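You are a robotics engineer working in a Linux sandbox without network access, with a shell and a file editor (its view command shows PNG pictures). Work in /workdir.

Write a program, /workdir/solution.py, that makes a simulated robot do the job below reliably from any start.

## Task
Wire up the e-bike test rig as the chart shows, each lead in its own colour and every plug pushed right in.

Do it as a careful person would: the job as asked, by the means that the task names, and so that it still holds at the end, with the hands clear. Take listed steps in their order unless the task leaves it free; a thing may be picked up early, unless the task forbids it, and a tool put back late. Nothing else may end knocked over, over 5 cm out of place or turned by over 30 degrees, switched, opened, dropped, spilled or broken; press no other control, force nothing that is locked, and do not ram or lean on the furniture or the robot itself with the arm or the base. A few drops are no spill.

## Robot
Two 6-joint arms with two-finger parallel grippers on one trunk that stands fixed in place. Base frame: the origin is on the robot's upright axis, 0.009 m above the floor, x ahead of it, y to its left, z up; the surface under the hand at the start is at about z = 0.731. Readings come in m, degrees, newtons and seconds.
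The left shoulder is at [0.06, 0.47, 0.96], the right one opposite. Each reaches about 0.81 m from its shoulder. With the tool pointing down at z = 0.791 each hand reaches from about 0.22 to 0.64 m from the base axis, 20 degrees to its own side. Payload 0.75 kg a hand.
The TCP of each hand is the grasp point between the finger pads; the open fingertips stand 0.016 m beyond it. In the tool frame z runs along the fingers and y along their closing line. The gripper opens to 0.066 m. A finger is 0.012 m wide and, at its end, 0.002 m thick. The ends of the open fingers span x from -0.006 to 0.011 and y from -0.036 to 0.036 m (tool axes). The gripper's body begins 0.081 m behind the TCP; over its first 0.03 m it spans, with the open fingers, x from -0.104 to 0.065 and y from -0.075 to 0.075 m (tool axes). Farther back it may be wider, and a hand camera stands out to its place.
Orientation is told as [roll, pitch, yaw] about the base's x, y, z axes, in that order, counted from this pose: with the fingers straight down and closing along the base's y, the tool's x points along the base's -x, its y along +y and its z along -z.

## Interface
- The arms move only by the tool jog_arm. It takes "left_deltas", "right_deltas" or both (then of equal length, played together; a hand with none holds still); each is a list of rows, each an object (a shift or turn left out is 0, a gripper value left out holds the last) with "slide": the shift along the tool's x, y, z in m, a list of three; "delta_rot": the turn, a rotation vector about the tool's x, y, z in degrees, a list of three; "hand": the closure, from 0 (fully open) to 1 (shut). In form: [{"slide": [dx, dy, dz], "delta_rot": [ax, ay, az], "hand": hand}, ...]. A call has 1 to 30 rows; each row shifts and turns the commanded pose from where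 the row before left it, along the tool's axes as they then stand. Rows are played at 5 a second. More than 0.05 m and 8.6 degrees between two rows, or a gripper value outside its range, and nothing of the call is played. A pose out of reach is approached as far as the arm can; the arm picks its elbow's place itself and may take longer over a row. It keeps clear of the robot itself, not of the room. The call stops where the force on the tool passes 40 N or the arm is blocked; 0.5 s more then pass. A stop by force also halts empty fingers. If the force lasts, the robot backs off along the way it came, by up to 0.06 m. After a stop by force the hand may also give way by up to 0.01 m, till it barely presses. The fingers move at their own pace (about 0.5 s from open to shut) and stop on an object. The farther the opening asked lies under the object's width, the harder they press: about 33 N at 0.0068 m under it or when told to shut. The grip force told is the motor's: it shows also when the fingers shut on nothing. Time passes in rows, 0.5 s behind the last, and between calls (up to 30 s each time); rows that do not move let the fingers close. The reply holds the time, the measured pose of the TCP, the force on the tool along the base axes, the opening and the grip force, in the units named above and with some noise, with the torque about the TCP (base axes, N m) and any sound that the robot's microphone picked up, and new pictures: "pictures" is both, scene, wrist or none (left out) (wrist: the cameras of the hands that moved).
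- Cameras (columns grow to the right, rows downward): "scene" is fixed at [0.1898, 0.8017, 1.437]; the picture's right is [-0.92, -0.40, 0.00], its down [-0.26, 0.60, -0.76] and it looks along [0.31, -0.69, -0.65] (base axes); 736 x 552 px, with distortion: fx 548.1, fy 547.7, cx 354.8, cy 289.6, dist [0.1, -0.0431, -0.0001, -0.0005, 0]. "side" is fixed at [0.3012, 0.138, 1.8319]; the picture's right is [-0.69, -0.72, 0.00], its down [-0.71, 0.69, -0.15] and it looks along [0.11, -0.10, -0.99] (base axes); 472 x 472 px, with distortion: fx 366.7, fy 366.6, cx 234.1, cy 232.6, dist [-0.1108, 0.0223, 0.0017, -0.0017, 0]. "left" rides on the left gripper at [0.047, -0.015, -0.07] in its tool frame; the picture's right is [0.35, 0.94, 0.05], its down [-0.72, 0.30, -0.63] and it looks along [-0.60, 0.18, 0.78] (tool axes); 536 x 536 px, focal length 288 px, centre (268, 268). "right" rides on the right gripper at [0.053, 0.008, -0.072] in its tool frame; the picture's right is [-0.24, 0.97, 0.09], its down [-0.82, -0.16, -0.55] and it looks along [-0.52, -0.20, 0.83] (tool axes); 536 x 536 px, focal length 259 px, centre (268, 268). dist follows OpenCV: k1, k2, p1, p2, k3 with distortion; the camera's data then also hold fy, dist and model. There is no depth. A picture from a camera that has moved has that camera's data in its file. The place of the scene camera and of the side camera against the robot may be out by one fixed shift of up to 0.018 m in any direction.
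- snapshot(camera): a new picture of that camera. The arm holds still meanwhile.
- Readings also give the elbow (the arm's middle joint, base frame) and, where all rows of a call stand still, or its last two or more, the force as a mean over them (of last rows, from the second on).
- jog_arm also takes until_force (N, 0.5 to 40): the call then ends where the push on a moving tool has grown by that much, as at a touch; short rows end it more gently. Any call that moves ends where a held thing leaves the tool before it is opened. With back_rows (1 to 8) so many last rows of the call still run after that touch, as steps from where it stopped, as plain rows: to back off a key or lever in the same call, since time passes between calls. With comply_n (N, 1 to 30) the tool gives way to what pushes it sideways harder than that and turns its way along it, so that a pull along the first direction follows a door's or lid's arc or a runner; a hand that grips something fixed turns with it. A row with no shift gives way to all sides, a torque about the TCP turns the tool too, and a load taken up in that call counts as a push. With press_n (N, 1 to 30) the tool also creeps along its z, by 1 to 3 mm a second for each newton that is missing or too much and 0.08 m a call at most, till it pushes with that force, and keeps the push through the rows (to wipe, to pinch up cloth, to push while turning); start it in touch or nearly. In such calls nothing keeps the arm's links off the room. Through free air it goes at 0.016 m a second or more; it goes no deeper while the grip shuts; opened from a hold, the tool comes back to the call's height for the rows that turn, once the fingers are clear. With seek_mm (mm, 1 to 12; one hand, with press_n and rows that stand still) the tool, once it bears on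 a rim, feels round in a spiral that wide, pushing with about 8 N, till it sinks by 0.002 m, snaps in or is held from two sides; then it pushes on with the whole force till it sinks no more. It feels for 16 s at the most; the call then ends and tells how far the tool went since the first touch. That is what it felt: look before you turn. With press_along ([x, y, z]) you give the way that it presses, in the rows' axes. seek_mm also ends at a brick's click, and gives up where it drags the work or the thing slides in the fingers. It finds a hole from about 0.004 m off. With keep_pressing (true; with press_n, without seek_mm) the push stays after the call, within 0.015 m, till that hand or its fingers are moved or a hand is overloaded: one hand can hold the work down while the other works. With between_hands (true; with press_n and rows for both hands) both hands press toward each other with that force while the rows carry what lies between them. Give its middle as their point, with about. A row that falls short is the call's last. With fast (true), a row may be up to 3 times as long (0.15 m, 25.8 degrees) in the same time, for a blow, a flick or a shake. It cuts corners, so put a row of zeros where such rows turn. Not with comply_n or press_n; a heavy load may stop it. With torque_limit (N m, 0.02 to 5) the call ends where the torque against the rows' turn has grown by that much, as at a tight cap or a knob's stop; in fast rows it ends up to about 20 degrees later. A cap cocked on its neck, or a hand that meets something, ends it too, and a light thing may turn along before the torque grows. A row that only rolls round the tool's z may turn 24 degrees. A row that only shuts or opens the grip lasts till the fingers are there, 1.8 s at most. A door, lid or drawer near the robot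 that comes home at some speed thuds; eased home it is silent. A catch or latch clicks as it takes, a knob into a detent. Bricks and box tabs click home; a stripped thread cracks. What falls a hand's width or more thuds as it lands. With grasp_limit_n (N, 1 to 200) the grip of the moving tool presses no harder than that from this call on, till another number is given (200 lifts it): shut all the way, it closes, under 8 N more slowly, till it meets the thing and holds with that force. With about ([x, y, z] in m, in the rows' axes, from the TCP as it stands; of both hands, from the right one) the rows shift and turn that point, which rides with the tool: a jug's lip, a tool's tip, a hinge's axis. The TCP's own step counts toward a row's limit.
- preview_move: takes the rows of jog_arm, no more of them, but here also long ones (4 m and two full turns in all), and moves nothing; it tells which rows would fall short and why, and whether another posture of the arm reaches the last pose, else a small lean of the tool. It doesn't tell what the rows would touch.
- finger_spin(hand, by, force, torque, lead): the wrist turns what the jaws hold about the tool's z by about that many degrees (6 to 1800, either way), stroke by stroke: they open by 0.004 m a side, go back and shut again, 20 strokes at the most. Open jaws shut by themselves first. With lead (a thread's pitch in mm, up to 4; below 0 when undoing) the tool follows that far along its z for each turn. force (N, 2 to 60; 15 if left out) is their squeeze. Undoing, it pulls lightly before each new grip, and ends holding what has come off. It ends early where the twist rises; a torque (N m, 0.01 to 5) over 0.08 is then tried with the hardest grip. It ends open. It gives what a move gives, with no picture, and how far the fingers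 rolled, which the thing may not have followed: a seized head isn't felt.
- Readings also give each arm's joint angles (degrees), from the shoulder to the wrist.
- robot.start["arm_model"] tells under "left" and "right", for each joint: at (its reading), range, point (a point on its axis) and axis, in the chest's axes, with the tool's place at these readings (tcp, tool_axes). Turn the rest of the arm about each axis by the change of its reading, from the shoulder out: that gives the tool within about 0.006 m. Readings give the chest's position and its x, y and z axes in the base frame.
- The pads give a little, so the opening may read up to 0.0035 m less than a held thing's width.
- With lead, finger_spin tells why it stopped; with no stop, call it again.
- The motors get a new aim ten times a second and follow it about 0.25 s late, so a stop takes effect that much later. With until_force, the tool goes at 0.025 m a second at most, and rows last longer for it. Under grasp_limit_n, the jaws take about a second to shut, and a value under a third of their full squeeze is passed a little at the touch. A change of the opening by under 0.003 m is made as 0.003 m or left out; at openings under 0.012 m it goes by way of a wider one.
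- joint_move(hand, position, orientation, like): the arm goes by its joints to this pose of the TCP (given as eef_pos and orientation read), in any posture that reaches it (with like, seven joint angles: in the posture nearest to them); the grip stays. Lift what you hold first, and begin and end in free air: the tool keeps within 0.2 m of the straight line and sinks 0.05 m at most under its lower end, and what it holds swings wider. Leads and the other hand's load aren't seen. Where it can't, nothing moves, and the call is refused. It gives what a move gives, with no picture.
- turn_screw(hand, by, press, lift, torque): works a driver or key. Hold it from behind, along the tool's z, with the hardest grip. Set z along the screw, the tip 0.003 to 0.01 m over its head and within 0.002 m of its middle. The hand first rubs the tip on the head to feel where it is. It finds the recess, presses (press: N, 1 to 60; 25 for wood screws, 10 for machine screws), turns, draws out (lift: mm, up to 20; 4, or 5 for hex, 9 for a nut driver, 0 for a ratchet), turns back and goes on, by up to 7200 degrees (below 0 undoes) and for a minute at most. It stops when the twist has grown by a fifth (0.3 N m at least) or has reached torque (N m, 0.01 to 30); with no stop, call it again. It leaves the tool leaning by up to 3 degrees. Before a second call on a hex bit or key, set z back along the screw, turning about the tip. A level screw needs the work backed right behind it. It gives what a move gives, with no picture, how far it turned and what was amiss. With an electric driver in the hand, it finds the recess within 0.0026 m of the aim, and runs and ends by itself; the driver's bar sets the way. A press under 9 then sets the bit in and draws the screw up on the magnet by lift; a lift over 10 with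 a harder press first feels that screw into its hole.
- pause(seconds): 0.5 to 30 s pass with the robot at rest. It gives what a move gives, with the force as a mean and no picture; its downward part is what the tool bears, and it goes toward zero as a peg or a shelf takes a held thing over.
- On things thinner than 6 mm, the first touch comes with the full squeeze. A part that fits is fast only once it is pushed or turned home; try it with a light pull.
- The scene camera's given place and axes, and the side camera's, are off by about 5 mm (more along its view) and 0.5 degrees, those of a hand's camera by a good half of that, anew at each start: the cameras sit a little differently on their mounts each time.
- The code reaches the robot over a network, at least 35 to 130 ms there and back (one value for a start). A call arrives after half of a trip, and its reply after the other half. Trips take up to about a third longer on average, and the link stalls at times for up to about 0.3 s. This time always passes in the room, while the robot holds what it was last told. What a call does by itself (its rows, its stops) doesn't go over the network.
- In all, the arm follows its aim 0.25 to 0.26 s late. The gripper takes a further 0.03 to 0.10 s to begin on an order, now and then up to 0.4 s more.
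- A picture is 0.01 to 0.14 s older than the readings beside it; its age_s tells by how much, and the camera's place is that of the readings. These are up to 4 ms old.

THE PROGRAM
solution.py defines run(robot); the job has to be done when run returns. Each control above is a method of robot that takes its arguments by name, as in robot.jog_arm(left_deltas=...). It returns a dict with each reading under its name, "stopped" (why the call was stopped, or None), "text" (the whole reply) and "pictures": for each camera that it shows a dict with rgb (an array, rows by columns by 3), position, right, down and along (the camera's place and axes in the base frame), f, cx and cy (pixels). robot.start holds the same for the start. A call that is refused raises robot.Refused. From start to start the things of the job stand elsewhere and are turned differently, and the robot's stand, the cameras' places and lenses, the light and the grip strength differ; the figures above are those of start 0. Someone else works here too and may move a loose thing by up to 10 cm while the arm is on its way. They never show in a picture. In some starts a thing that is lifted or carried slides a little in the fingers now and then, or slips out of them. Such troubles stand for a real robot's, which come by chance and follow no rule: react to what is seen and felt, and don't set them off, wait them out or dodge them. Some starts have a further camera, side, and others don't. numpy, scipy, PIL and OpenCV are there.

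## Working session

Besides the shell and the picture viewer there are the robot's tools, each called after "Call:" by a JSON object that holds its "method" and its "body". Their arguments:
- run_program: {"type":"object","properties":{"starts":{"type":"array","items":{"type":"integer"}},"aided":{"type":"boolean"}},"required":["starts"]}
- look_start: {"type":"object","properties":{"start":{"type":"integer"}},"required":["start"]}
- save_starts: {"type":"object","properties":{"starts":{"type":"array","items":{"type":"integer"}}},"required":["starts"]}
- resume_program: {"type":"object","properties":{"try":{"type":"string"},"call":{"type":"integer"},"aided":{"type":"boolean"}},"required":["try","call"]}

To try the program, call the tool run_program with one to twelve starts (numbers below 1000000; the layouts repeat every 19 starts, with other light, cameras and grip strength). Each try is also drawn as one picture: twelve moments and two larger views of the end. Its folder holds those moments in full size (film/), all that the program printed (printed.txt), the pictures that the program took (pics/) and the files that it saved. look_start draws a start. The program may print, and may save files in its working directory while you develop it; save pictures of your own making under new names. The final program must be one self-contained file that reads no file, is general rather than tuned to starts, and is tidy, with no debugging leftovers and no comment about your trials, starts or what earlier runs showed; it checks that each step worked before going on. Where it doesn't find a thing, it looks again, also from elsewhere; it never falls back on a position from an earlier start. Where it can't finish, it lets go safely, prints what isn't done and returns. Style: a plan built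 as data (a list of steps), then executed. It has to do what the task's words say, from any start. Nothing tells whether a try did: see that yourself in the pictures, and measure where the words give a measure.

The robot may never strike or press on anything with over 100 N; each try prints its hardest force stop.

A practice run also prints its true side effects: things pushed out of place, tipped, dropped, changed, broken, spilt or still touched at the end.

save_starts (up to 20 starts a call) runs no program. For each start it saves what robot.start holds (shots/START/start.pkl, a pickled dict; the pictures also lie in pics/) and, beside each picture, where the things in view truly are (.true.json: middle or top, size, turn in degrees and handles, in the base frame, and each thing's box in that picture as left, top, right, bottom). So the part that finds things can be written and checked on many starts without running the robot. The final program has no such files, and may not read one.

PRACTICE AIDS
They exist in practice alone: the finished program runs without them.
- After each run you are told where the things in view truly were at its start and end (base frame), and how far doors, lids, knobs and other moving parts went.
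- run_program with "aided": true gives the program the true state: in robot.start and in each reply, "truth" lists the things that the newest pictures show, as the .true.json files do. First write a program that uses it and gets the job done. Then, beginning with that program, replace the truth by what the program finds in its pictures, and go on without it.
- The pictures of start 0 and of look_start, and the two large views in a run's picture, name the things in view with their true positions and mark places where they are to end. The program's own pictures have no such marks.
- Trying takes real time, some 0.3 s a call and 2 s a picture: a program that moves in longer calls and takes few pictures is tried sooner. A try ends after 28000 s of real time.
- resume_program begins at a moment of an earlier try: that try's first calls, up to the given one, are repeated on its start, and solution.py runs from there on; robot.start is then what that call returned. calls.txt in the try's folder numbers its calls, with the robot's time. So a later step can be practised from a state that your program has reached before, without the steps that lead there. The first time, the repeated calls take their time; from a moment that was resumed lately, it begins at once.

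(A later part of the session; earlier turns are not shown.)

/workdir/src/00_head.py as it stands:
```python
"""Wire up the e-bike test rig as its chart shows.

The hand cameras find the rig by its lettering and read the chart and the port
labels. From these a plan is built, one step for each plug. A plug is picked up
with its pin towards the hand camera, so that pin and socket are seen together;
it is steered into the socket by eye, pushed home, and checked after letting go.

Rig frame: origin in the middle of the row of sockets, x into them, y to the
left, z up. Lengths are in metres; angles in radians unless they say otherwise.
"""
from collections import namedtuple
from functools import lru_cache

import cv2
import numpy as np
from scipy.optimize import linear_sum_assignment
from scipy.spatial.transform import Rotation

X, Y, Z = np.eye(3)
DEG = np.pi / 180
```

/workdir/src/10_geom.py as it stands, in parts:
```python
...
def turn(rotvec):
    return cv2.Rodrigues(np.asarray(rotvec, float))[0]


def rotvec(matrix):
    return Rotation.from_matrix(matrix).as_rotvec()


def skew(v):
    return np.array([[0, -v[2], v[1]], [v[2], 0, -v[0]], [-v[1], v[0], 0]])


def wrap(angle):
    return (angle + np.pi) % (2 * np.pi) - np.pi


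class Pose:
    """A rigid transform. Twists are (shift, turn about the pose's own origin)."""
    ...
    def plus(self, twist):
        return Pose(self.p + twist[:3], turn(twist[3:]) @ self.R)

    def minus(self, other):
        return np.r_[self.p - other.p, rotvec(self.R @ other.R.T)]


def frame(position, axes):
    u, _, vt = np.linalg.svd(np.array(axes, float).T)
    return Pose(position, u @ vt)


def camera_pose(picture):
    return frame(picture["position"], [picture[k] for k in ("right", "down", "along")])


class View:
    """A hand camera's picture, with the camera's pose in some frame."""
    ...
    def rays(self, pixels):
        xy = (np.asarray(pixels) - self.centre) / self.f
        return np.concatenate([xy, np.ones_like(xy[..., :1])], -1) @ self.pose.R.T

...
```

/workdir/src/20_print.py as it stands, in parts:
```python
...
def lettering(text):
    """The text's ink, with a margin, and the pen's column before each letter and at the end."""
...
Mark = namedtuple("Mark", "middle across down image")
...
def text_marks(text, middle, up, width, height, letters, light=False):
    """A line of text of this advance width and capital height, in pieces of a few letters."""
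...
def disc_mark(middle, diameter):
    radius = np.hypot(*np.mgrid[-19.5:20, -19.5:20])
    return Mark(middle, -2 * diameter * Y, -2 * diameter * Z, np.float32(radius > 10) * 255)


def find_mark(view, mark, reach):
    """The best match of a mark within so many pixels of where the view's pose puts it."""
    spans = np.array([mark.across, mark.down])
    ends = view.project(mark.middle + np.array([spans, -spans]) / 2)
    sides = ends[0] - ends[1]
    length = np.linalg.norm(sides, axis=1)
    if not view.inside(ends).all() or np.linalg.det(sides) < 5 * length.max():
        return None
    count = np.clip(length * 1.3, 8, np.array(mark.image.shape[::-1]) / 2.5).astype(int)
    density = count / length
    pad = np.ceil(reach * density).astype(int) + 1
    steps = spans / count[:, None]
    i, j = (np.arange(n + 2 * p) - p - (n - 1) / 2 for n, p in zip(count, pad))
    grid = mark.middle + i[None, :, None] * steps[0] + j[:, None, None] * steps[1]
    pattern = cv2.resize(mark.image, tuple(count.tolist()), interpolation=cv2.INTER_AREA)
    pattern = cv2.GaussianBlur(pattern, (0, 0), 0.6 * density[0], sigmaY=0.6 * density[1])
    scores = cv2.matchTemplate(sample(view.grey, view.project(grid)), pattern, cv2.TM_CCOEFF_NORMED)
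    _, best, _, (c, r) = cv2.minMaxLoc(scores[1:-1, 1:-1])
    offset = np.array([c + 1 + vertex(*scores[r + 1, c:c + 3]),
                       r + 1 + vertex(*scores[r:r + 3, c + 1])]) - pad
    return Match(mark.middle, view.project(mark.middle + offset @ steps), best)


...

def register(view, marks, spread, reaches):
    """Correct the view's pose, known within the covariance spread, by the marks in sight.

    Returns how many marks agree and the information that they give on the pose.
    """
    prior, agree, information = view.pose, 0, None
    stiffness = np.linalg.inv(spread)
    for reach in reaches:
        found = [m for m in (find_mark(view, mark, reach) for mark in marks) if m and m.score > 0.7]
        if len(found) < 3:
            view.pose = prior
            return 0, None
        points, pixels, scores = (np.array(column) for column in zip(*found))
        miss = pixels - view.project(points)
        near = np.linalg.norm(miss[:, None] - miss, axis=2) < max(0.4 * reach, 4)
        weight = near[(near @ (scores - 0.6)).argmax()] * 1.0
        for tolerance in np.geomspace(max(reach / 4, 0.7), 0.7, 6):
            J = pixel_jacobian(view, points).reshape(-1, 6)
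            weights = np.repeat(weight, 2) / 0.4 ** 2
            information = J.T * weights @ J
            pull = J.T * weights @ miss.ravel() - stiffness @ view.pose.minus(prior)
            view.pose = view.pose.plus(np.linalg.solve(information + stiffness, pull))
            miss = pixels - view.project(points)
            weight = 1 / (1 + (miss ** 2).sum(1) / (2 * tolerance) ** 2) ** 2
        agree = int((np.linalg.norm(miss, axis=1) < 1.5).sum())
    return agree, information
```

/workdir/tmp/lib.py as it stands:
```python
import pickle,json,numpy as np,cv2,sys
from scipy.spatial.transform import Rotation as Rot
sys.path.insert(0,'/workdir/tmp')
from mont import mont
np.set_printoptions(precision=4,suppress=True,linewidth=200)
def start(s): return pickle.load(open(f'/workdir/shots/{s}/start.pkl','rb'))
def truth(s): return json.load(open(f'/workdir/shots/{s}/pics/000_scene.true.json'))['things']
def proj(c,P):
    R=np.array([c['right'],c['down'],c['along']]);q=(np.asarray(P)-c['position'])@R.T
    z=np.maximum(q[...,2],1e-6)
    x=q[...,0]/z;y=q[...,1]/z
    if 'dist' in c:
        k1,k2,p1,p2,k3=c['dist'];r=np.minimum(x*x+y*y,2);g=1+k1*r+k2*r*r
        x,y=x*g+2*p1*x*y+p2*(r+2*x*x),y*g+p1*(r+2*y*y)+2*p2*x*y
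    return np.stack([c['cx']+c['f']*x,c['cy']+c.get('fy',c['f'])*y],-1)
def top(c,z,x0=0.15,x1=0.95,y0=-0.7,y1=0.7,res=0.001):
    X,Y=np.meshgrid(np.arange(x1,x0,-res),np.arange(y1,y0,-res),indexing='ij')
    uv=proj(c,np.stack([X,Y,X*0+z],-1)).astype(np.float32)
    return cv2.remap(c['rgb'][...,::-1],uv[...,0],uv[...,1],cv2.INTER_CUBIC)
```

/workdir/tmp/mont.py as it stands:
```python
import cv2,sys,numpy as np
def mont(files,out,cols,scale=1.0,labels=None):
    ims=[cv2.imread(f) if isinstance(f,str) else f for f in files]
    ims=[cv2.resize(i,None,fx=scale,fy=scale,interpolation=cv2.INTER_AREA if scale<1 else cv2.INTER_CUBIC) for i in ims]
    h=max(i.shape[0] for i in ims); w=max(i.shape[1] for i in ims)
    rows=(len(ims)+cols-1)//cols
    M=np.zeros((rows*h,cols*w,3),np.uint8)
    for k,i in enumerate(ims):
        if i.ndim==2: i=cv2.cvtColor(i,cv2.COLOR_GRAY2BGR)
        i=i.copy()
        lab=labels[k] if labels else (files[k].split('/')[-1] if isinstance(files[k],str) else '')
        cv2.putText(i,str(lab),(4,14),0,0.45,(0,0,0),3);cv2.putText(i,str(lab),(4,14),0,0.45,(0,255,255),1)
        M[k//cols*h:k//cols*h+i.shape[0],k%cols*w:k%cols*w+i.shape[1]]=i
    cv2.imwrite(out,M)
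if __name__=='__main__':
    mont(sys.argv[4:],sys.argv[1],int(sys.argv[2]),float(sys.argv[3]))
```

```bash
cd /workdir
python3 - <<'E'
import sys;sys.path.insert(0,'tmp')
from lib import *
L3=pickle.load(open('runs/003_start0/log.pkl','rb'));L4=pickle.load(open('runs/004_start0/log.pkl','rb'))
g=lambda L,i:L[i][3]['pictures'][L[i][0]]['rgb'][:,:,::-1]
mont([g(L4,4)[55:225,55:165],g(L4,4)[130:300,215:365],g(L4,7)[135:305,245:345],start(8)['pictures']['right']['rgb'][150:320,100:340,::-1]],'tmp/m.jpg',4,1)
ims=[g(L4,4)[55:225,55:150],g(L4,4)[130:300,215:365],g(L4,7)[135:305,245:345],g(L3,8)[30:200,220:365]]
cv2.imwrite('tmp/m.jpg',cv2.resize(np.hstack(ims),None,fx=4,fy=4,interpolation=cv2.INTER_CUBIC))
E
```

```text
(no output)
```

View /workdir/tmp/m.jpg

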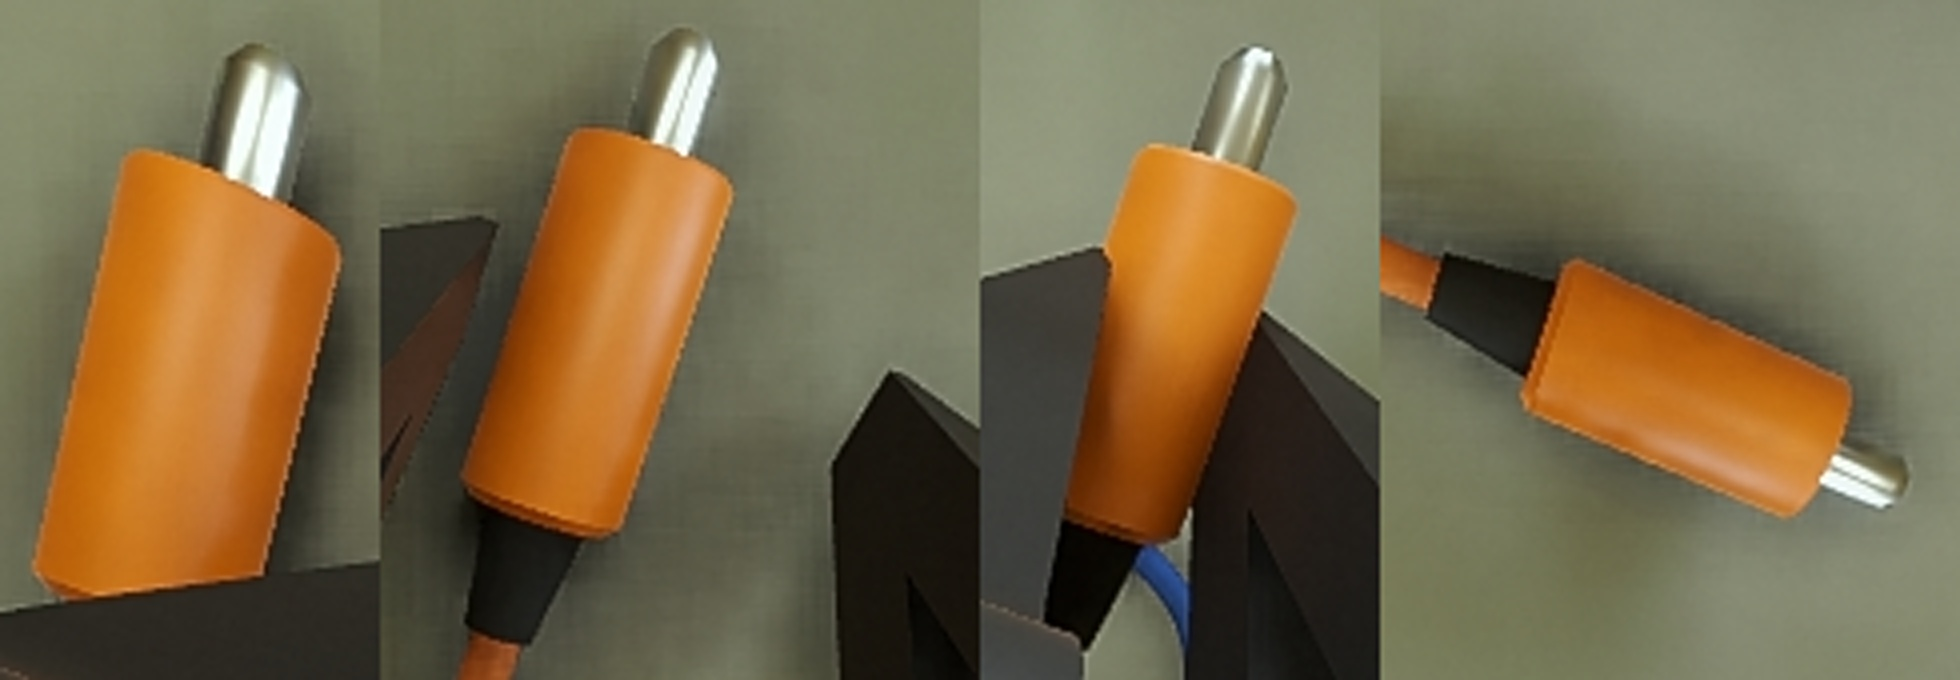

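```bash
cd /workdir; cat > tmp/hues.py <<'E'
import sys;sys.path.insert(0,'tmp')
from lib import *
import glob
for s in sorted(int(p.split('/')[1]) for p in glob.glob('shots/*')):
    P=start(s)['pictures'];line=f'{s:3d} '
    for h in('left','right'):
        rgb=P[h]['rgb'];hsv=cv2.cvtColor(cv2.GaussianBlur(rgb.astype(np.float32),(0,0),1)/255,cv2.COLOR_RGB2HSV)
        T=json.load(open(f'shots/{s}/pics/000_{h}.true.json'))['things'];o={};bg=[]
        for t in T:
            if 'plug' not in t['name'] or not t.get('box'): continue
            l,tp,r,b=t['box'];c=hsv[max(tp,0):b,max(l,0):r].reshape(-1,3)
            if len(c)<50: continue
            m=(c[:,1]>0.42)&(c[:,2]>0.22)
            if m.mean()<0.2: continue
            hh=(c[m,0]+40)%360-40
            o[t['name'][0]]=f'{np.median(hh):4.0f}/{np.median(c[m,1])*100:2.0f}/{min(99,np.median(c[m,2])*100):2.0f}'
            bg.append(np.median(rgb[max(tp-20,0):b+20,max(l-20,0):r+20].reshape(-1,3),0))
        line+=' '.join(o.get(k,' '*10) for k in 'roygp')+(' %3d %3d %3d'%tuple(np.median(bg,0)) if bg else ' '*12)+' |'
    print(line)
E
python3 tmp/hues.py
```

```text
  0              28/72/68   53/72/60  128/54/51            115 117  92 |  12/78/66              48/64/72             306/47/55 136 127  94 |
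  1              22/83/75   42/79/76  118/62/49            156 134 116 |   8/69/49   26/80/59   52/79/65                       123 117 108 |
  2              26/68/78   51/67/77  118/59/65            150 149 130 |  -0/73/54              43/71/69             287/54/53 126 109 103 |
  3              19/81/76   41/76/72  112/64/46            129 120  99 |  -0/62/55   16/70/65   36/68/64             306/48/32 124 105  90 |
  4              21/75/80   42/70/78  115/57/50            130 119 110 |   3/67/73                                   280/52/60 132 129 127 |
  5              26/85/76   44/75/64  121/57/47            140 121 104 |   8/65/73              49/70/68             296/45/49 148 139 131 |
  6              15/70/68   37/69/64  116/63/42            121 104 102 |   7/68/61              47/74/69                       127 119 103 |
  7              29/80/74   50/78/65  119/49/44            132 134 115 |   2/75/57              47/78/69             290/51/50 109 104  91 |
  8              26/70/93   50/71/88  122/57/81  282/55/64 146 145 130 |   7/69/73   30/72/83   52/73/74             291/48/49 129 130 113 |
  9              21/73/77   43/72/72  120/55/45            131 122 114 |   6/77/55              51/77/64             297/48/39 108 108  96 |
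 10                                                                    |   7/67/63   23/69/74                                  151 141 129 |
 11              23/72/78   46/72/72  116/57/59            133 129 106 |   5/76/63   25/78/75   46/74/69             292/53/57 126 122 102 |
 12              24/68/58   45/66/64  124/53/53  288/49/48 117 110 105 |   3/73/63   22/75/74   43/77/82             305/48/51 134 120 104 |
 13                                   113/54/52            178 166 152 |   5/72/55   26/69/76   41/73/62             293/50/50 140 134 110 |
 14              28/77/76   52/77/75  126/61/61            135 140 116 |  10/78/51   30/79/74   55/75/68                       120 129 100 |
 15              24/79/68   46/77/64  125/58/48            120 115 108 |   3/67/56   27/74/71   49/71/55                       127 125 119 |
 16                                   122/56/45            136 138 123 |  11/70/61   27/66/68   46/70/60                       144 138 121 |
 17              27/75/74   48/71/68  124/55/59  288/46/37 155 150 130 |   8/72/66              51/70/78                       167 163 145 |
 18    6/68/36   24/74/63   42/65/67  105/53/35            146 126  98 |   7/73/66   28/74/86   50/69/91                       190 184 152 |
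 19              24/79/74   43/65/53  118/55/53            125 116  99 |   2/72/55   20/72/68   41/70/67  110/50/31  297/48/42 113 102  89 |
```

```bash
cd /workdir; python3 - <<'E'
s=open('src/20_print.py').read()
s=s.replace('''def register(view, marks, spread, reaches):
    """Correct the view's pose, known within the covariance spread, by the marks in sight.
''','''def register(view, marks, prior, spread, reaches):
    """Correct the view's pose by the marks in sight and a prior pose with this covariance.
''').replace("    prior, agree, information = view.pose, 0, None\n","    agree, information = 0, None\n")
s=s.replace("pad = np.ceil(reach * density)","pad = np.ceil(density * reach)")
open('src/20_print.py','w').write(s)
E
cat > src/30_rig.py <<'E'


# ------------------------------------------------------------------- the rig

TABLE_Z = -0.032
CONTROLLER_Y = (2.5 - np.arange(6)) * 0.03992
BLOCK_Y = (0.3548, 0.2698, 0.1848, -0.1848, -0.2698, -0.3548)
CONTROLLER_TOP, BLOCK_TOP = 0.0344, 0.0284
SOCKET_DIAMETER = 0.0064
PRINT_SHIFT = 0.00025 * Y
PORT_NAMES = ("BRAKE", "DISPLAY", "HEADLAMP", "HORN", "TAIL LAMP", "THROTTLE")


def aspect(text):
    """A text's advance width over its capital height."""
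    pen = lettering(text)[1]
    return (pen[-1] - pen[0]) / 100


def controller_marks():
    marks = text_marks("CONTROLLER  36 V", PRINT_SHIFT + (0.0519, 0, CONTROLLER_TOP), X,
                       0.1703, 0.013, 2)
    for number, y in enumerate(CONTROLLER_Y, 1):
        top, front = PRINT_SHIFT + (0.0168, y, CONTROLLER_TOP), PRINT_SHIFT + (0, y, 0.0218)
        marks += text_marks(str(number), top, X, 0.0202, 0.025, 1)
        marks += text_marks(str(number), front, Z, 0.015, 0.0185, 1)
    return marks


def socket_marks():
    return [disc_mark(y * Y, SOCKET_DIAMETER) for y in (*CONTROLLER_Y, *BLOCK_Y)]


def label_marks(name, y, letters):
    """A port's name as it would stand on the top and on the front of the block at y."""
    top, front = PRINT_SHIFT + (0.0181, y, BLOCK_TOP), PRINT_SHIFT + (0, y, 0.0189)
    wide = 0.0682
    narrow = min(wide, 0.012 * aspect(name))
    return (text_marks(name, top, X, wide, wide / aspect(name), letters)
            + text_marks(name, front, Z, narrow, narrow / aspect(name), letters))


def controller_front():
    """The controller's numbered sockets as one mark."""
    scale, width, height = 4000, 0.24, 0.044
    middle = 0.014 * Z
    image = np.zeros((int(height * scale), int(width * scale)), np.float32)
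    for mark in controller_marks() + socket_marks()[:6]:
        if mark.middle[0] == 0:
            corner = (middle - mark.middle + (mark.across + mark.down) / 2)[1:]
            left, top = np.round((corner + (width / 2, height / 2)) * scale).astype(int)
            size = np.round(-(mark.across + mark.down)[1:] * scale).astype(int)
            piece = cv2.resize(mark.image - mark.image.max(), tuple(size.tolist()))
            image[top:top + size[1], left:left + size[0]] += piece
    return Mark(middle, -width * Y, -height * Z, image)


def spot_rig(view):
    """The rig's rough pose in the view's frame, whose x axis points at it, and a score."""
    front, best = controller_front(), (None, 0)
    for distance in np.geomspace(0.2, 0.44, 11):
        for yaw in (-9, 0, 9):
            for roll in (-3.5, 0, 3.5):
                ahead = view.pose.p + distance * X - 0.17 * Z
                axes = turn(yaw * DEG * Z) @ turn(roll * DEG * X)
                guess = Mark(ahead + front.middle, axes @ front.across, axes @ front.down, front.image)
                match = find_mark(view, guess, (230, 45))
                if match and match.score > best[1]:
                    ray = view.rays(match.pixel)
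                    spot = view.pose.p + ray * ((ahead - view.pose.p) @ axes[:, 0]) / (ray @ axes[:, 0])
                    best = Pose(spot - front.middle, axes), match.score
    return best
E
cat > src/50_arm.py <<'E'


# ---------------------------------------------------------------------- arms

FINGERS_DOWN = np.diag([-1.0, 1.0, -1.0])
FULL_OPENING = 0.066
FINGERTIP = 0.016


def about(axis, angle):
    c, s = np.cos(angle), np.sin(angle)
    if axis is Z:
        return np.array([[c, -s, 0], [s, c, 0], [0, 0, 1]])
    if axis is Y:
        return np.array([[c, 0, s], [0, 1, 0], [-s, 0, c]])
    return np.array([[1, 0, 0], [0, c, -s], [0, s, c]])


def attitude(heading, tilt=0.0, roll=0.0):
    """The hand with its camera side towards heading, fingertips tilted that way, then rolled."""
    return about(Z, heading) @ about(X, roll) @ about(Y, -tilt) @ np.diag([1.0, -1.0, -1.0])


def attitude_angles(R):
    heading, roll, tilt = Rotation.from_matrix(R * (1, -1, -1)).as_euler("ZXY")
    return np.array([heading, -tilt, roll])


class Linkage:
    """The arm's ideal geometry in the base frame: a turret, two links and a spherical wrist."""

    def __init__(self, start, side):
        model = start["arm_model"][side]
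        chest = frame(start["chest position"], start["chest axes"])
        self.shoulder, elbow, wrist = chest(model["point"])[[1, 3, 5]]
        self.upper, self.fore, self.hand = np.linalg.norm(
            np.diff([self.shoulder, elbow, wrist, chest(model["tcp"])], axis=0), axis=1)
        self.crank = np.arctan2(0.06, 0.3)
        sense = np.sign(model["axis"][0][2])
        self.sense = np.array([sense, 1, 1, sense, 1, sense])
        self.low, self.high = np.delete(model["range"], 2, axis=0).T * DEG

    def angles(self, reading):
        return np.delete(reading, 2) * self.sense * DEG

    def forward(self, q):
        """The tool's pose and the twist that each joint gives it."""
        turret = about(Z, q[0])
        elbow = self.shoulder + turret @ about(Y, q[1] + self.crank)[:, 2] * self.upper
        forearm = turret @ about(Y, q[1] + q[2]) @ about(Z, q[3])
        wrist = elbow + forearm[:, 2] * self.fore
        R = forearm @ about(Y, q[4]) @ about(Z, q[5])
        tool = Pose(wrist + R[:, 2] * self.hand, R)
        axes = np.array([Z, turret[:, 1], turret[:, 1], forearm[:, 2], forearm[:, 1], R[:, 2]])
        levers = tool.p - np.array([self.shoulder, self.shoulder, elbow, wrist, wrist, wrist])
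        return tool, np.vstack([np.cross(axes, levers).T, axes.T])

    def stretch(self, pose):
        """How much of its full length the arm needs for the pose."""
        wrist = pose.p - pose.R[:, 2] * self.hand
        return np.linalg.norm(wrist - self.shoulder) / (self.upper + self.fore)

    def inverse(self, pose, near=None):
        """Joint angles for the pose, continuing from near, or else with the wrist bent down."""
        x, y, z = pose.p - pose.R[:, 2] * self.hand - self.shoulder
        cosine = (x * x + y * y + z * z - self.upper ** 2 - self.fore ** 2) / (2 * self.upper * self.fore)
        bend = np.arccos(np.clip(cosine, -1, 1))
        lean = np.arctan2(np.hypot(x, y), z) - np.arctan2(self.fore * np.sin(bend),
                                                          self.upper + self.fore * np.cos(bend))
        heading = np.arctan2(y, x)
        M = (about(Z, heading) @ about(Y, lean + bend)).T @ pose.R
        q = np.array([heading, lean - self.crank, bend + self.crank, np.arctan2(M[1, 2], M[0, 2]),
                      np.arccos(np.clip(M[2, 2], -1, 1)), np.arctan2(M[2, 1], -M[2, 0])])
        if near is None:
            return q
        flipped = q * (1, 1, 1, 1, -1, 1) + np.pi * np.array([0, 0, 0, 1, 0, 1])
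        return near + min(wrap(q - near), wrap(flipped - near), key=np.linalg.norm)

    def loads(self, q):
        """Levers of the arm's weight about each joint, roughly, from their middle values."""
        upper, fore = np.sin(q[1] + self.crank), np.sin(q[1] + q[2])
        return np.array([0, 0.65 * upper + 0.35 * fore - 0.6, fore - 0.8, 0, 0, 0])


class Slack:
    """Learns how far each joint's command must lead it, by its load and direction of travel."""

    def __init__(self):
        self.state = np.zeros((6, 6))
        self.state[:, 2] = np.array([0.17, 0.75, 0.45, 0.1, 0.22, 0.05]) * DEG
        self.state[1, 1], self.state[1, 3] = -2.0 * DEG, 0.7 * DEG
        self.size = np.array([0.15, 0.5, 0.4, 0.1, 0.25, 0.1]) * DEG
        self.spread = np.array([np.diag((np.array([1, 3, 0.7, 2, 0.2, 0.2]) * size) ** 2)
                                for size in self.size])

    @staticmethod
    def features(loads, way):
        return np.stack([np.ones(6), loads, way, way * loads, way > 0, way < 0], axis=1)

    def lead(self, loads, way):
        return (self.features(loads, way) * self.state).sum(1)

    def learn(self, loads, way, lead, joints, distance):
        for j, feature in enumerate(self.features(loads, way)):
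            drift = (self.size[j] * (0.05 + min(distance, 0.25))) ** 2
            self.spread[j] += np.diag([0, 0, 0, 0, drift, drift])
            if joints[j]:
                gain = self.spread[j] @ feature
                gain /= feature @ gain + (0.1 * self.size[j]) ** 2
                self.state[j] += gain * (lead[j] - feature @ self.state[j])
                self.spread[j] -= np.outer(gain, feature @ self.spread[j])


class Arm:
    """One arm: its readings, its command, and where its hand truly is in the rig frame.

    The truth differs from the readings by errors that are estimated from pictures of the rig:
    the base's place (4), the joints' zeros (6), their sag (6) and the camera's seat (6).
    """

    def __init__(self, start, side):
        self.side, self.sign = side, 1 if side == "left" else -1
        self.linkage, self.slack = Linkage(start, side), Slack()
        self.read(start)
        self.command, self.way = self.reading, np.zeros(6)
        self.seat = self.reading.inv() @ camera_pose(start["pictures"][side])
        self.rig = Pose()
        self.zeros, self.sag = np.zeros(6), np.zeros(6)
        self.spread = np.diag(np.r_[0.03, 0.03, 0.015, 0.12, 1e-4, 0.015, 0.02, [0.04] * 3,
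                                    [0.01] * 6, [0.004] * 3, [0.006] * 3] ** 2)

    def read(self, reply):
        angles = reply[self.side + "_orientation"]
        self.reading = Pose(reply[self.side + "_eef_pos"],
                            Rotation.from_euler("xyz", angles, degrees=True).as_matrix() @ FINGERS_DOWN)
        self.q = self.linkage.inverse(self.reading, self.linkage.angles(reply[self.side + "_joint angles"]))
        self.width = reply[self.side + "_width"]
        self.force = np.array(reply[self.side + "_contact_force"])

    def error(self, q):
        return self.zeros + self.sag * self.linkage.loads(q)

    @property
    def tool(self):
        return self.rig.inv() @ self.linkage.forward(self.q + self.error(self.q))[0]

    def joints_for(self, tool, near=None):
        q = self.linkage.inverse(self.rig @ tool, near)
        return q - self.error(q)

    def stretch(self, tool):
        return self.linkage.stretch(self.rig @ tool)

    def allows(self, q, margin=4 * DEG):
        return bool(np.all((q > self.linkage.low + margin) & (q < self.linkage.high - margin)))

    def calibrate(self, view, marks, guess=None):
        """Place the view by the rig's marks and learn from it. Returns how many marks agree."""
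        tool, J = self.linkage.forward(self.q + self.error(self.q))
        camera = tool @ self.seat
        J[:3] -= skew(camera.p - tool.p) @ J[3:]
        by_rig = -np.c_[np.eye(6, 3), np.r_[np.cross(Z, camera.p - self.rig.p), Z]]
        H = np.kron(np.eye(2), self.rig.R.T) @ np.c_[by_rig, J, J * self.linkage.loads(self.q),
                                                     np.kron(np.eye(2), tool.R)]
        prior = self.rig.inv() @ camera
        spread = H @ self.spread @ H.T + np.diag([0.001] * 3 + [0.005] * 3) ** 2
        view.pose = guess or prior
        agree, information = register(view, marks, prior, spread, (24, 6, 2))
        if agree >= 4:
            gain = self.spread @ H.T @ np.linalg.inv(spread)
            change = gain @ view.pose.minus(prior)
            self.spread -= gain @ (spread - np.linalg.inv(information + np.linalg.inv(spread))) @ gain.T
            self.rig = self.rig.plus(np.r_[change[:3], 0, 0, change[3]])
            self.zeros += change[4:10]
            self.sag += change[10:16]
            self.seat = self.seat.plus(change[16:])
        trace("cal", self.side, agree, view.pose.minus(prior) * MMDEG)
        return agree

    def route(self, goal, start=None):
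        """Joint angles along a straight way to the goal that the wrist can follow, or None."""
        first, q0 = (self.tool, self.q) if start is None else (start, self.joints_for(start))
        begin, end = attitude_angles(first.R), attitude_angles(goal.R)
        swing = wrap(end[0] - begin[0])
        goal_q = self.joints_for(goal)
        best, best_cost = None, np.inf
        for around in (swing, swing - np.copysign(2 * np.pi, swing)):
            change = np.r_[around, end[1:] - begin[1:]]
            count = 2 + int(max(np.linalg.norm(goal.p - first.p) / 0.02, np.abs(change).max() / 0.07))
            for upright in (0, 0.5, 1) if count > 6 else (0,):
                path = [q0]
                for t in np.linspace(0, 1, count)[1:]:
                    heading, tilt, roll = begin + t * change
                    lean = 1 - upright * np.sin(np.pi * t)
                    pose = Pose(first.p + t * (goal.p - first.p), attitude(heading, lean * tilt, lean * roll))
                    path.append(self.joints_for(pose, path[-1]))
                    if self.stretch(pose) > 0.992 or not self.allows(path[-1], DEG):
                        break
                else:
                    steps = np.abs(np.diff(path, axis=0)).max(axis=1)
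                    cost = steps.sum() + 5 * steps.max() + 0.3 * upright
                    if cost < best_cost and np.allclose(path[-1], goal_q, atol=0.01):
                        best, best_cost = np.array(path), cost
            if best is not None:
                break
        return best

    def commands(self, path):
        """Commanded poses that take the joints along the path in spite of their friction."""
        poses = []
        for before, q in zip(path, path[1:]):
            self.way = np.where(np.abs(q - before) > 0.02 * DEG, np.sign(q - before), self.way)
            poses.append(self.linkage.forward(q + self.slack.lead(self.linkage.loads(q), self.way))[0])
        return poses

    def rows(self, poses, pace):
        """Rows through the commanded poses, each at most pace times as long as an ordinary one."""
        poses = [self.command] + poses
        twists = np.array([b.minus(a) for a, b in zip(poses, poses[1:])])
        lengths = np.maximum(np.linalg.norm(twists[:, :3], axis=1) / 0.049,
                             np.linalg.norm(twists[:, 3:], axis=1) / (8.4 * DEG)) + 1e-9
        along = np.r_[0, np.cumsum(lengths)]
        rows = []
        for s in np.linspace(0, along[-1], int(np.ceil(along[-1] / pace)) + 1)[1:]:
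            i = min(np.searchsorted(along, s), len(twists)) - 1
            pose = poses[i].plus(twists[i] * (s - along[i]) / lengths[i])
            step = self.command.inv() @ pose
            rows.append({"slide": step.p.tolist(), "delta_rot": (rotvec(step.R) / DEG).tolist()})
            self.command = pose
        return rows

    def learn_slack(self, path):
        lead = self.linkage.inverse(self.command, self.q) - self.q
        moved = np.abs(path[-1] - path[-2]) > 0.02 * DEG
        self.slack.learn(self.linkage.loads(self.q), self.way, lead,
                         moved & np.array([1, 1, 1, 0, 1, 0], bool), np.abs(path[-1] - path[0])[:3].max())
        trace("slack", self.side, "lead", lead / DEG, "way", self.way * moved, "miss", self.linkage.forward(self.q)[0].minus(self.linkage.forward(path[-1])[0]) * MMDEG)
E
cat > tmp/dev_head.py <<'E'

import pickle as _pickle, time as _time
MMDEG = np.array([1e3, 1e3, 1e3, 57.3, 57.3, 57.3])
_LOG = []
_T0 = _time.time()
def trace(*a):
    def f(x):
        if isinstance(x, np.ndarray): return '[' + ' '.join(f'{v:.2f}' for v in x.ravel()) + ']'
        if isinstance(x, float): return f'{x:.3f}'
        return str(x)
    print(f'#{len(_LOG)}', *map(f, a))
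def _strip(r):
    return {k: ({c: {a: b for a, b in p.items() if a != 'rgb'} | {'png': cv2.imencode('.png', p['rgb'], [cv2.IMWRITE_PNG_COMPRESSION, 1])[1]} for c, p in v.items()} if k == 'pictures' else v) for k, v in r.items()}
_KEEP = {}
def keep(name, value):
    _KEEP[name, len(_LOG)] = value
class _Rec:
    def __init__(s, robot):
        s._r = robot; s.start = robot.start; s.Refused = robot.Refused
    def __getattr__(s, n):
        def call(**k):
            r = getattr(s._r, n)(**k)
            _LOG.append((n, k, _strip(r), _time.time() - _T0))
            ex = [l for l in r['text'].split('\n') if not l.startswith(('time', 'left_', 'right_', 'chest', 'left joints', 'right joints', 'taken'))]
            if ex: trace('!!', r.get('time'), *ex)
            return r
        return call
E
cat > tmp/dev_tail.py <<'E'

_run = run
def run(robot):
    try:
        _run(_Rec(robot))
    finally:
        _pickle.dump((_strip(robot.start), _LOG, _KEEP), open('log.pkl', 'wb'))
        print('real', round(_time.time() - _T0), 'cpu', round(_time.process_time()), 'pics', sum(len(x[2].get('pictures') or {}) for x in _LOG))
E
cat > tmp/exp1.py <<'E'

class Bot:
    def __init__(s,robot):
        s.robot=robot;s.arms=[Arm(robot.start,h) for h in('left','right')]
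    def move(s,goals,pace=1,hold=2,pics=True,hand=None,**kw):
        paths={a:a.route(g) for a,g in goals.items()}
        for a,p in paths.items():
            if p is None: print('no route',a.side,a.stretch(goals[a]),a.joints_for(goals[a])/DEG)
        paths={a:p for a,p in paths.items() if p is not None}
        if not paths: return {}
        rows={a:a.rows(a.commands(p),pace) for a,p in paths.items()}
        n=max(map(len,rows.values()))+hold
        rows={a:r+[{'slide':[0,0,0]} for _ in range(n-len(r))] for a,r in rows.items()}
        if hand is not None:
            for r in rows.values(): r[0]['hand']=hand
        for i in range(0,n,30):
            k=dict(kw)
            if pace>1: k['fast']=True
            if pics and i+30>=n: k['pictures']='wrist'
            r=s.robot.jog_arm(**{a.side+'_deltas':x[i:i+30] for a,x in rows.items()},**k)
        for a in s.arms: a.read(r)
        s.r=r;trace('t',r['time'],'rows',n)
        for a,p in paths.items(): a.learn_slack(p)
        return {a:View(r['pictures'][a.side],a.tool@a.seat) for a in paths} if pics else {}
def survey(robot):
    b=Bot(robot);L,R=b.arms
    V=b.move({a:Pose([0.36,0.17*a.sign,0.935],attitude(np.pi,-42*DEG)) for a in b.arms},2)
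    S={a:spot_rig(v) for a,v in V.items()}
    for a,(p,sc) in S.items(): trace(a.side,sc,p.p,rotvec(p.R)/DEG)
    lead=max(S,key=lambda a:S[a][1]);rig=S[lead][0]
    names=['BRAKE','DISPLAY','HEADLAMP','HORN','TAIL LAMP','THROTTLE']
    M=controller_marks()+socket_marks()+[m for n,y in zip(names,BLOCK_Y) for m in label_marks(n,y,2)]
    for a in b.arms:
        a.rig=Pose([*rig.p[:2],0.772],about(Z,rotvec(rig.R)[2]))
        a.calibrate(V[a],M,S[a][0].inv()@V[a].pose if S[a][1]>.6 else None)
        trace(a.side,a.rig.p*1e3,rotvec(a.rig.R)/DEG)
    return b,M,lead
def cal(b,V,M):
    for a,v in V.items():
        a.calibrate(v,M);keep(a.side,(v.pose.p,v.pose.R))
def report(b):
    for a in b.arms: trace(a.side,'rig',a.rig.p*1e3,rotvec(a.rig.R)/DEG,'zeros',a.zeros/DEG,'sag',a.sag/DEG,'seat',a.seat.p*1e3)
E
cat > tmp/exp1b.py <<'E'
def run(robot):
    b,M,lead=survey(robot);L,R=b.arms
    def at(a,p,R):
        p=np.array(p,float)
        while a.stretch(Pose(p,R))>0.96: p[1]+=0.01*a.sign
        return Pose(p,R)
    cal(b,b.move({a:at(a,[-0.24,0.17*a.sign,0.23],attitude(np.pi,-8*DEG)) for a in b.arms},2),M)
    a=L if L.rig.p[1]>0 else R;o=R if a is L else L
    cal(b,b.move({a:at(a,[-0.02,0,0.33],attitude(np.pi,-55*DEG)),o:at(o,[-0.1,0.3*o.sign,0.1],attitude(np.pi,-30*DEG))},2),M)
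    cal(b,b.move({a:at(a,[-0.1,0.2*a.sign,0.12],attitude(np.pi,-20*DEG)) for a in b.arms},2),M)
    cal(b,b.move({a:at(a,[-0.15,0.28*a.sign,0.08],attitude(a.sign*np.pi/2,25*DEG)) for a in b.arms},2),M)
    report(b)
E
cat > mk.sh <<'E'
#!/bin/bash
# usage: mk.sh extra files...
cd /workdir; cat src/00_head.py tmp/dev_head.py $(ls src/[1-9]*.py) "$@" tmp/dev_tail.py > solution.py; python3 -c "import solution"
E
chmod +x mk.sh; ./mk.sh tmp/exp1.py tmp/exp1b.py; python3 - <<'E'
import sys;sys.path.insert(0,'tmp')
from lib import *
from solution import *
import time
st=start(0);a=Arm(st,'left');print(a.q/DEG,a.tool.minus(a.reading),a.linkage.upper,a.linkage.fore,a.linkage.hand)
a=Arm(st,'right');print(a.q/DEG)
t=time.time();p=a.route(Pose([.5,-.1,.8],attitude(0,.5,.2)));print(time.time()-t,len(p),p[-1]/DEG,len(a.rows(a.commands(p),2)))
pic=pickle.load(open('runs/005_start0/log.pkl','rb'))[1][3]['pictures']['left']
t=time.time();p,s=spot_rig(View(pic,camera_pose(pic)));print(time.time()-t,s,p.p,rotvec(p.R)/DEG)
E
```

```text
[-40.9766   8.576   81.751    0.0712  90.6604 -40.8721] [ 0. -0.  0.  0. -0. -0.] 0.30584612144017786 0.30000393330754854 0.1997265380463998
[53.7683 24.411  64.6294 -0.0729 91.9002 53.563 ]
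0.011088371276855469 46 [  44.2354   40.1983   86.3231  -26.8231   27.6684 -111.7771] 11
1.4245615005493164 0.5144255757331848 [0.5549 0.1237 0.7599] [3.4928 0.2749 8.9972]
```

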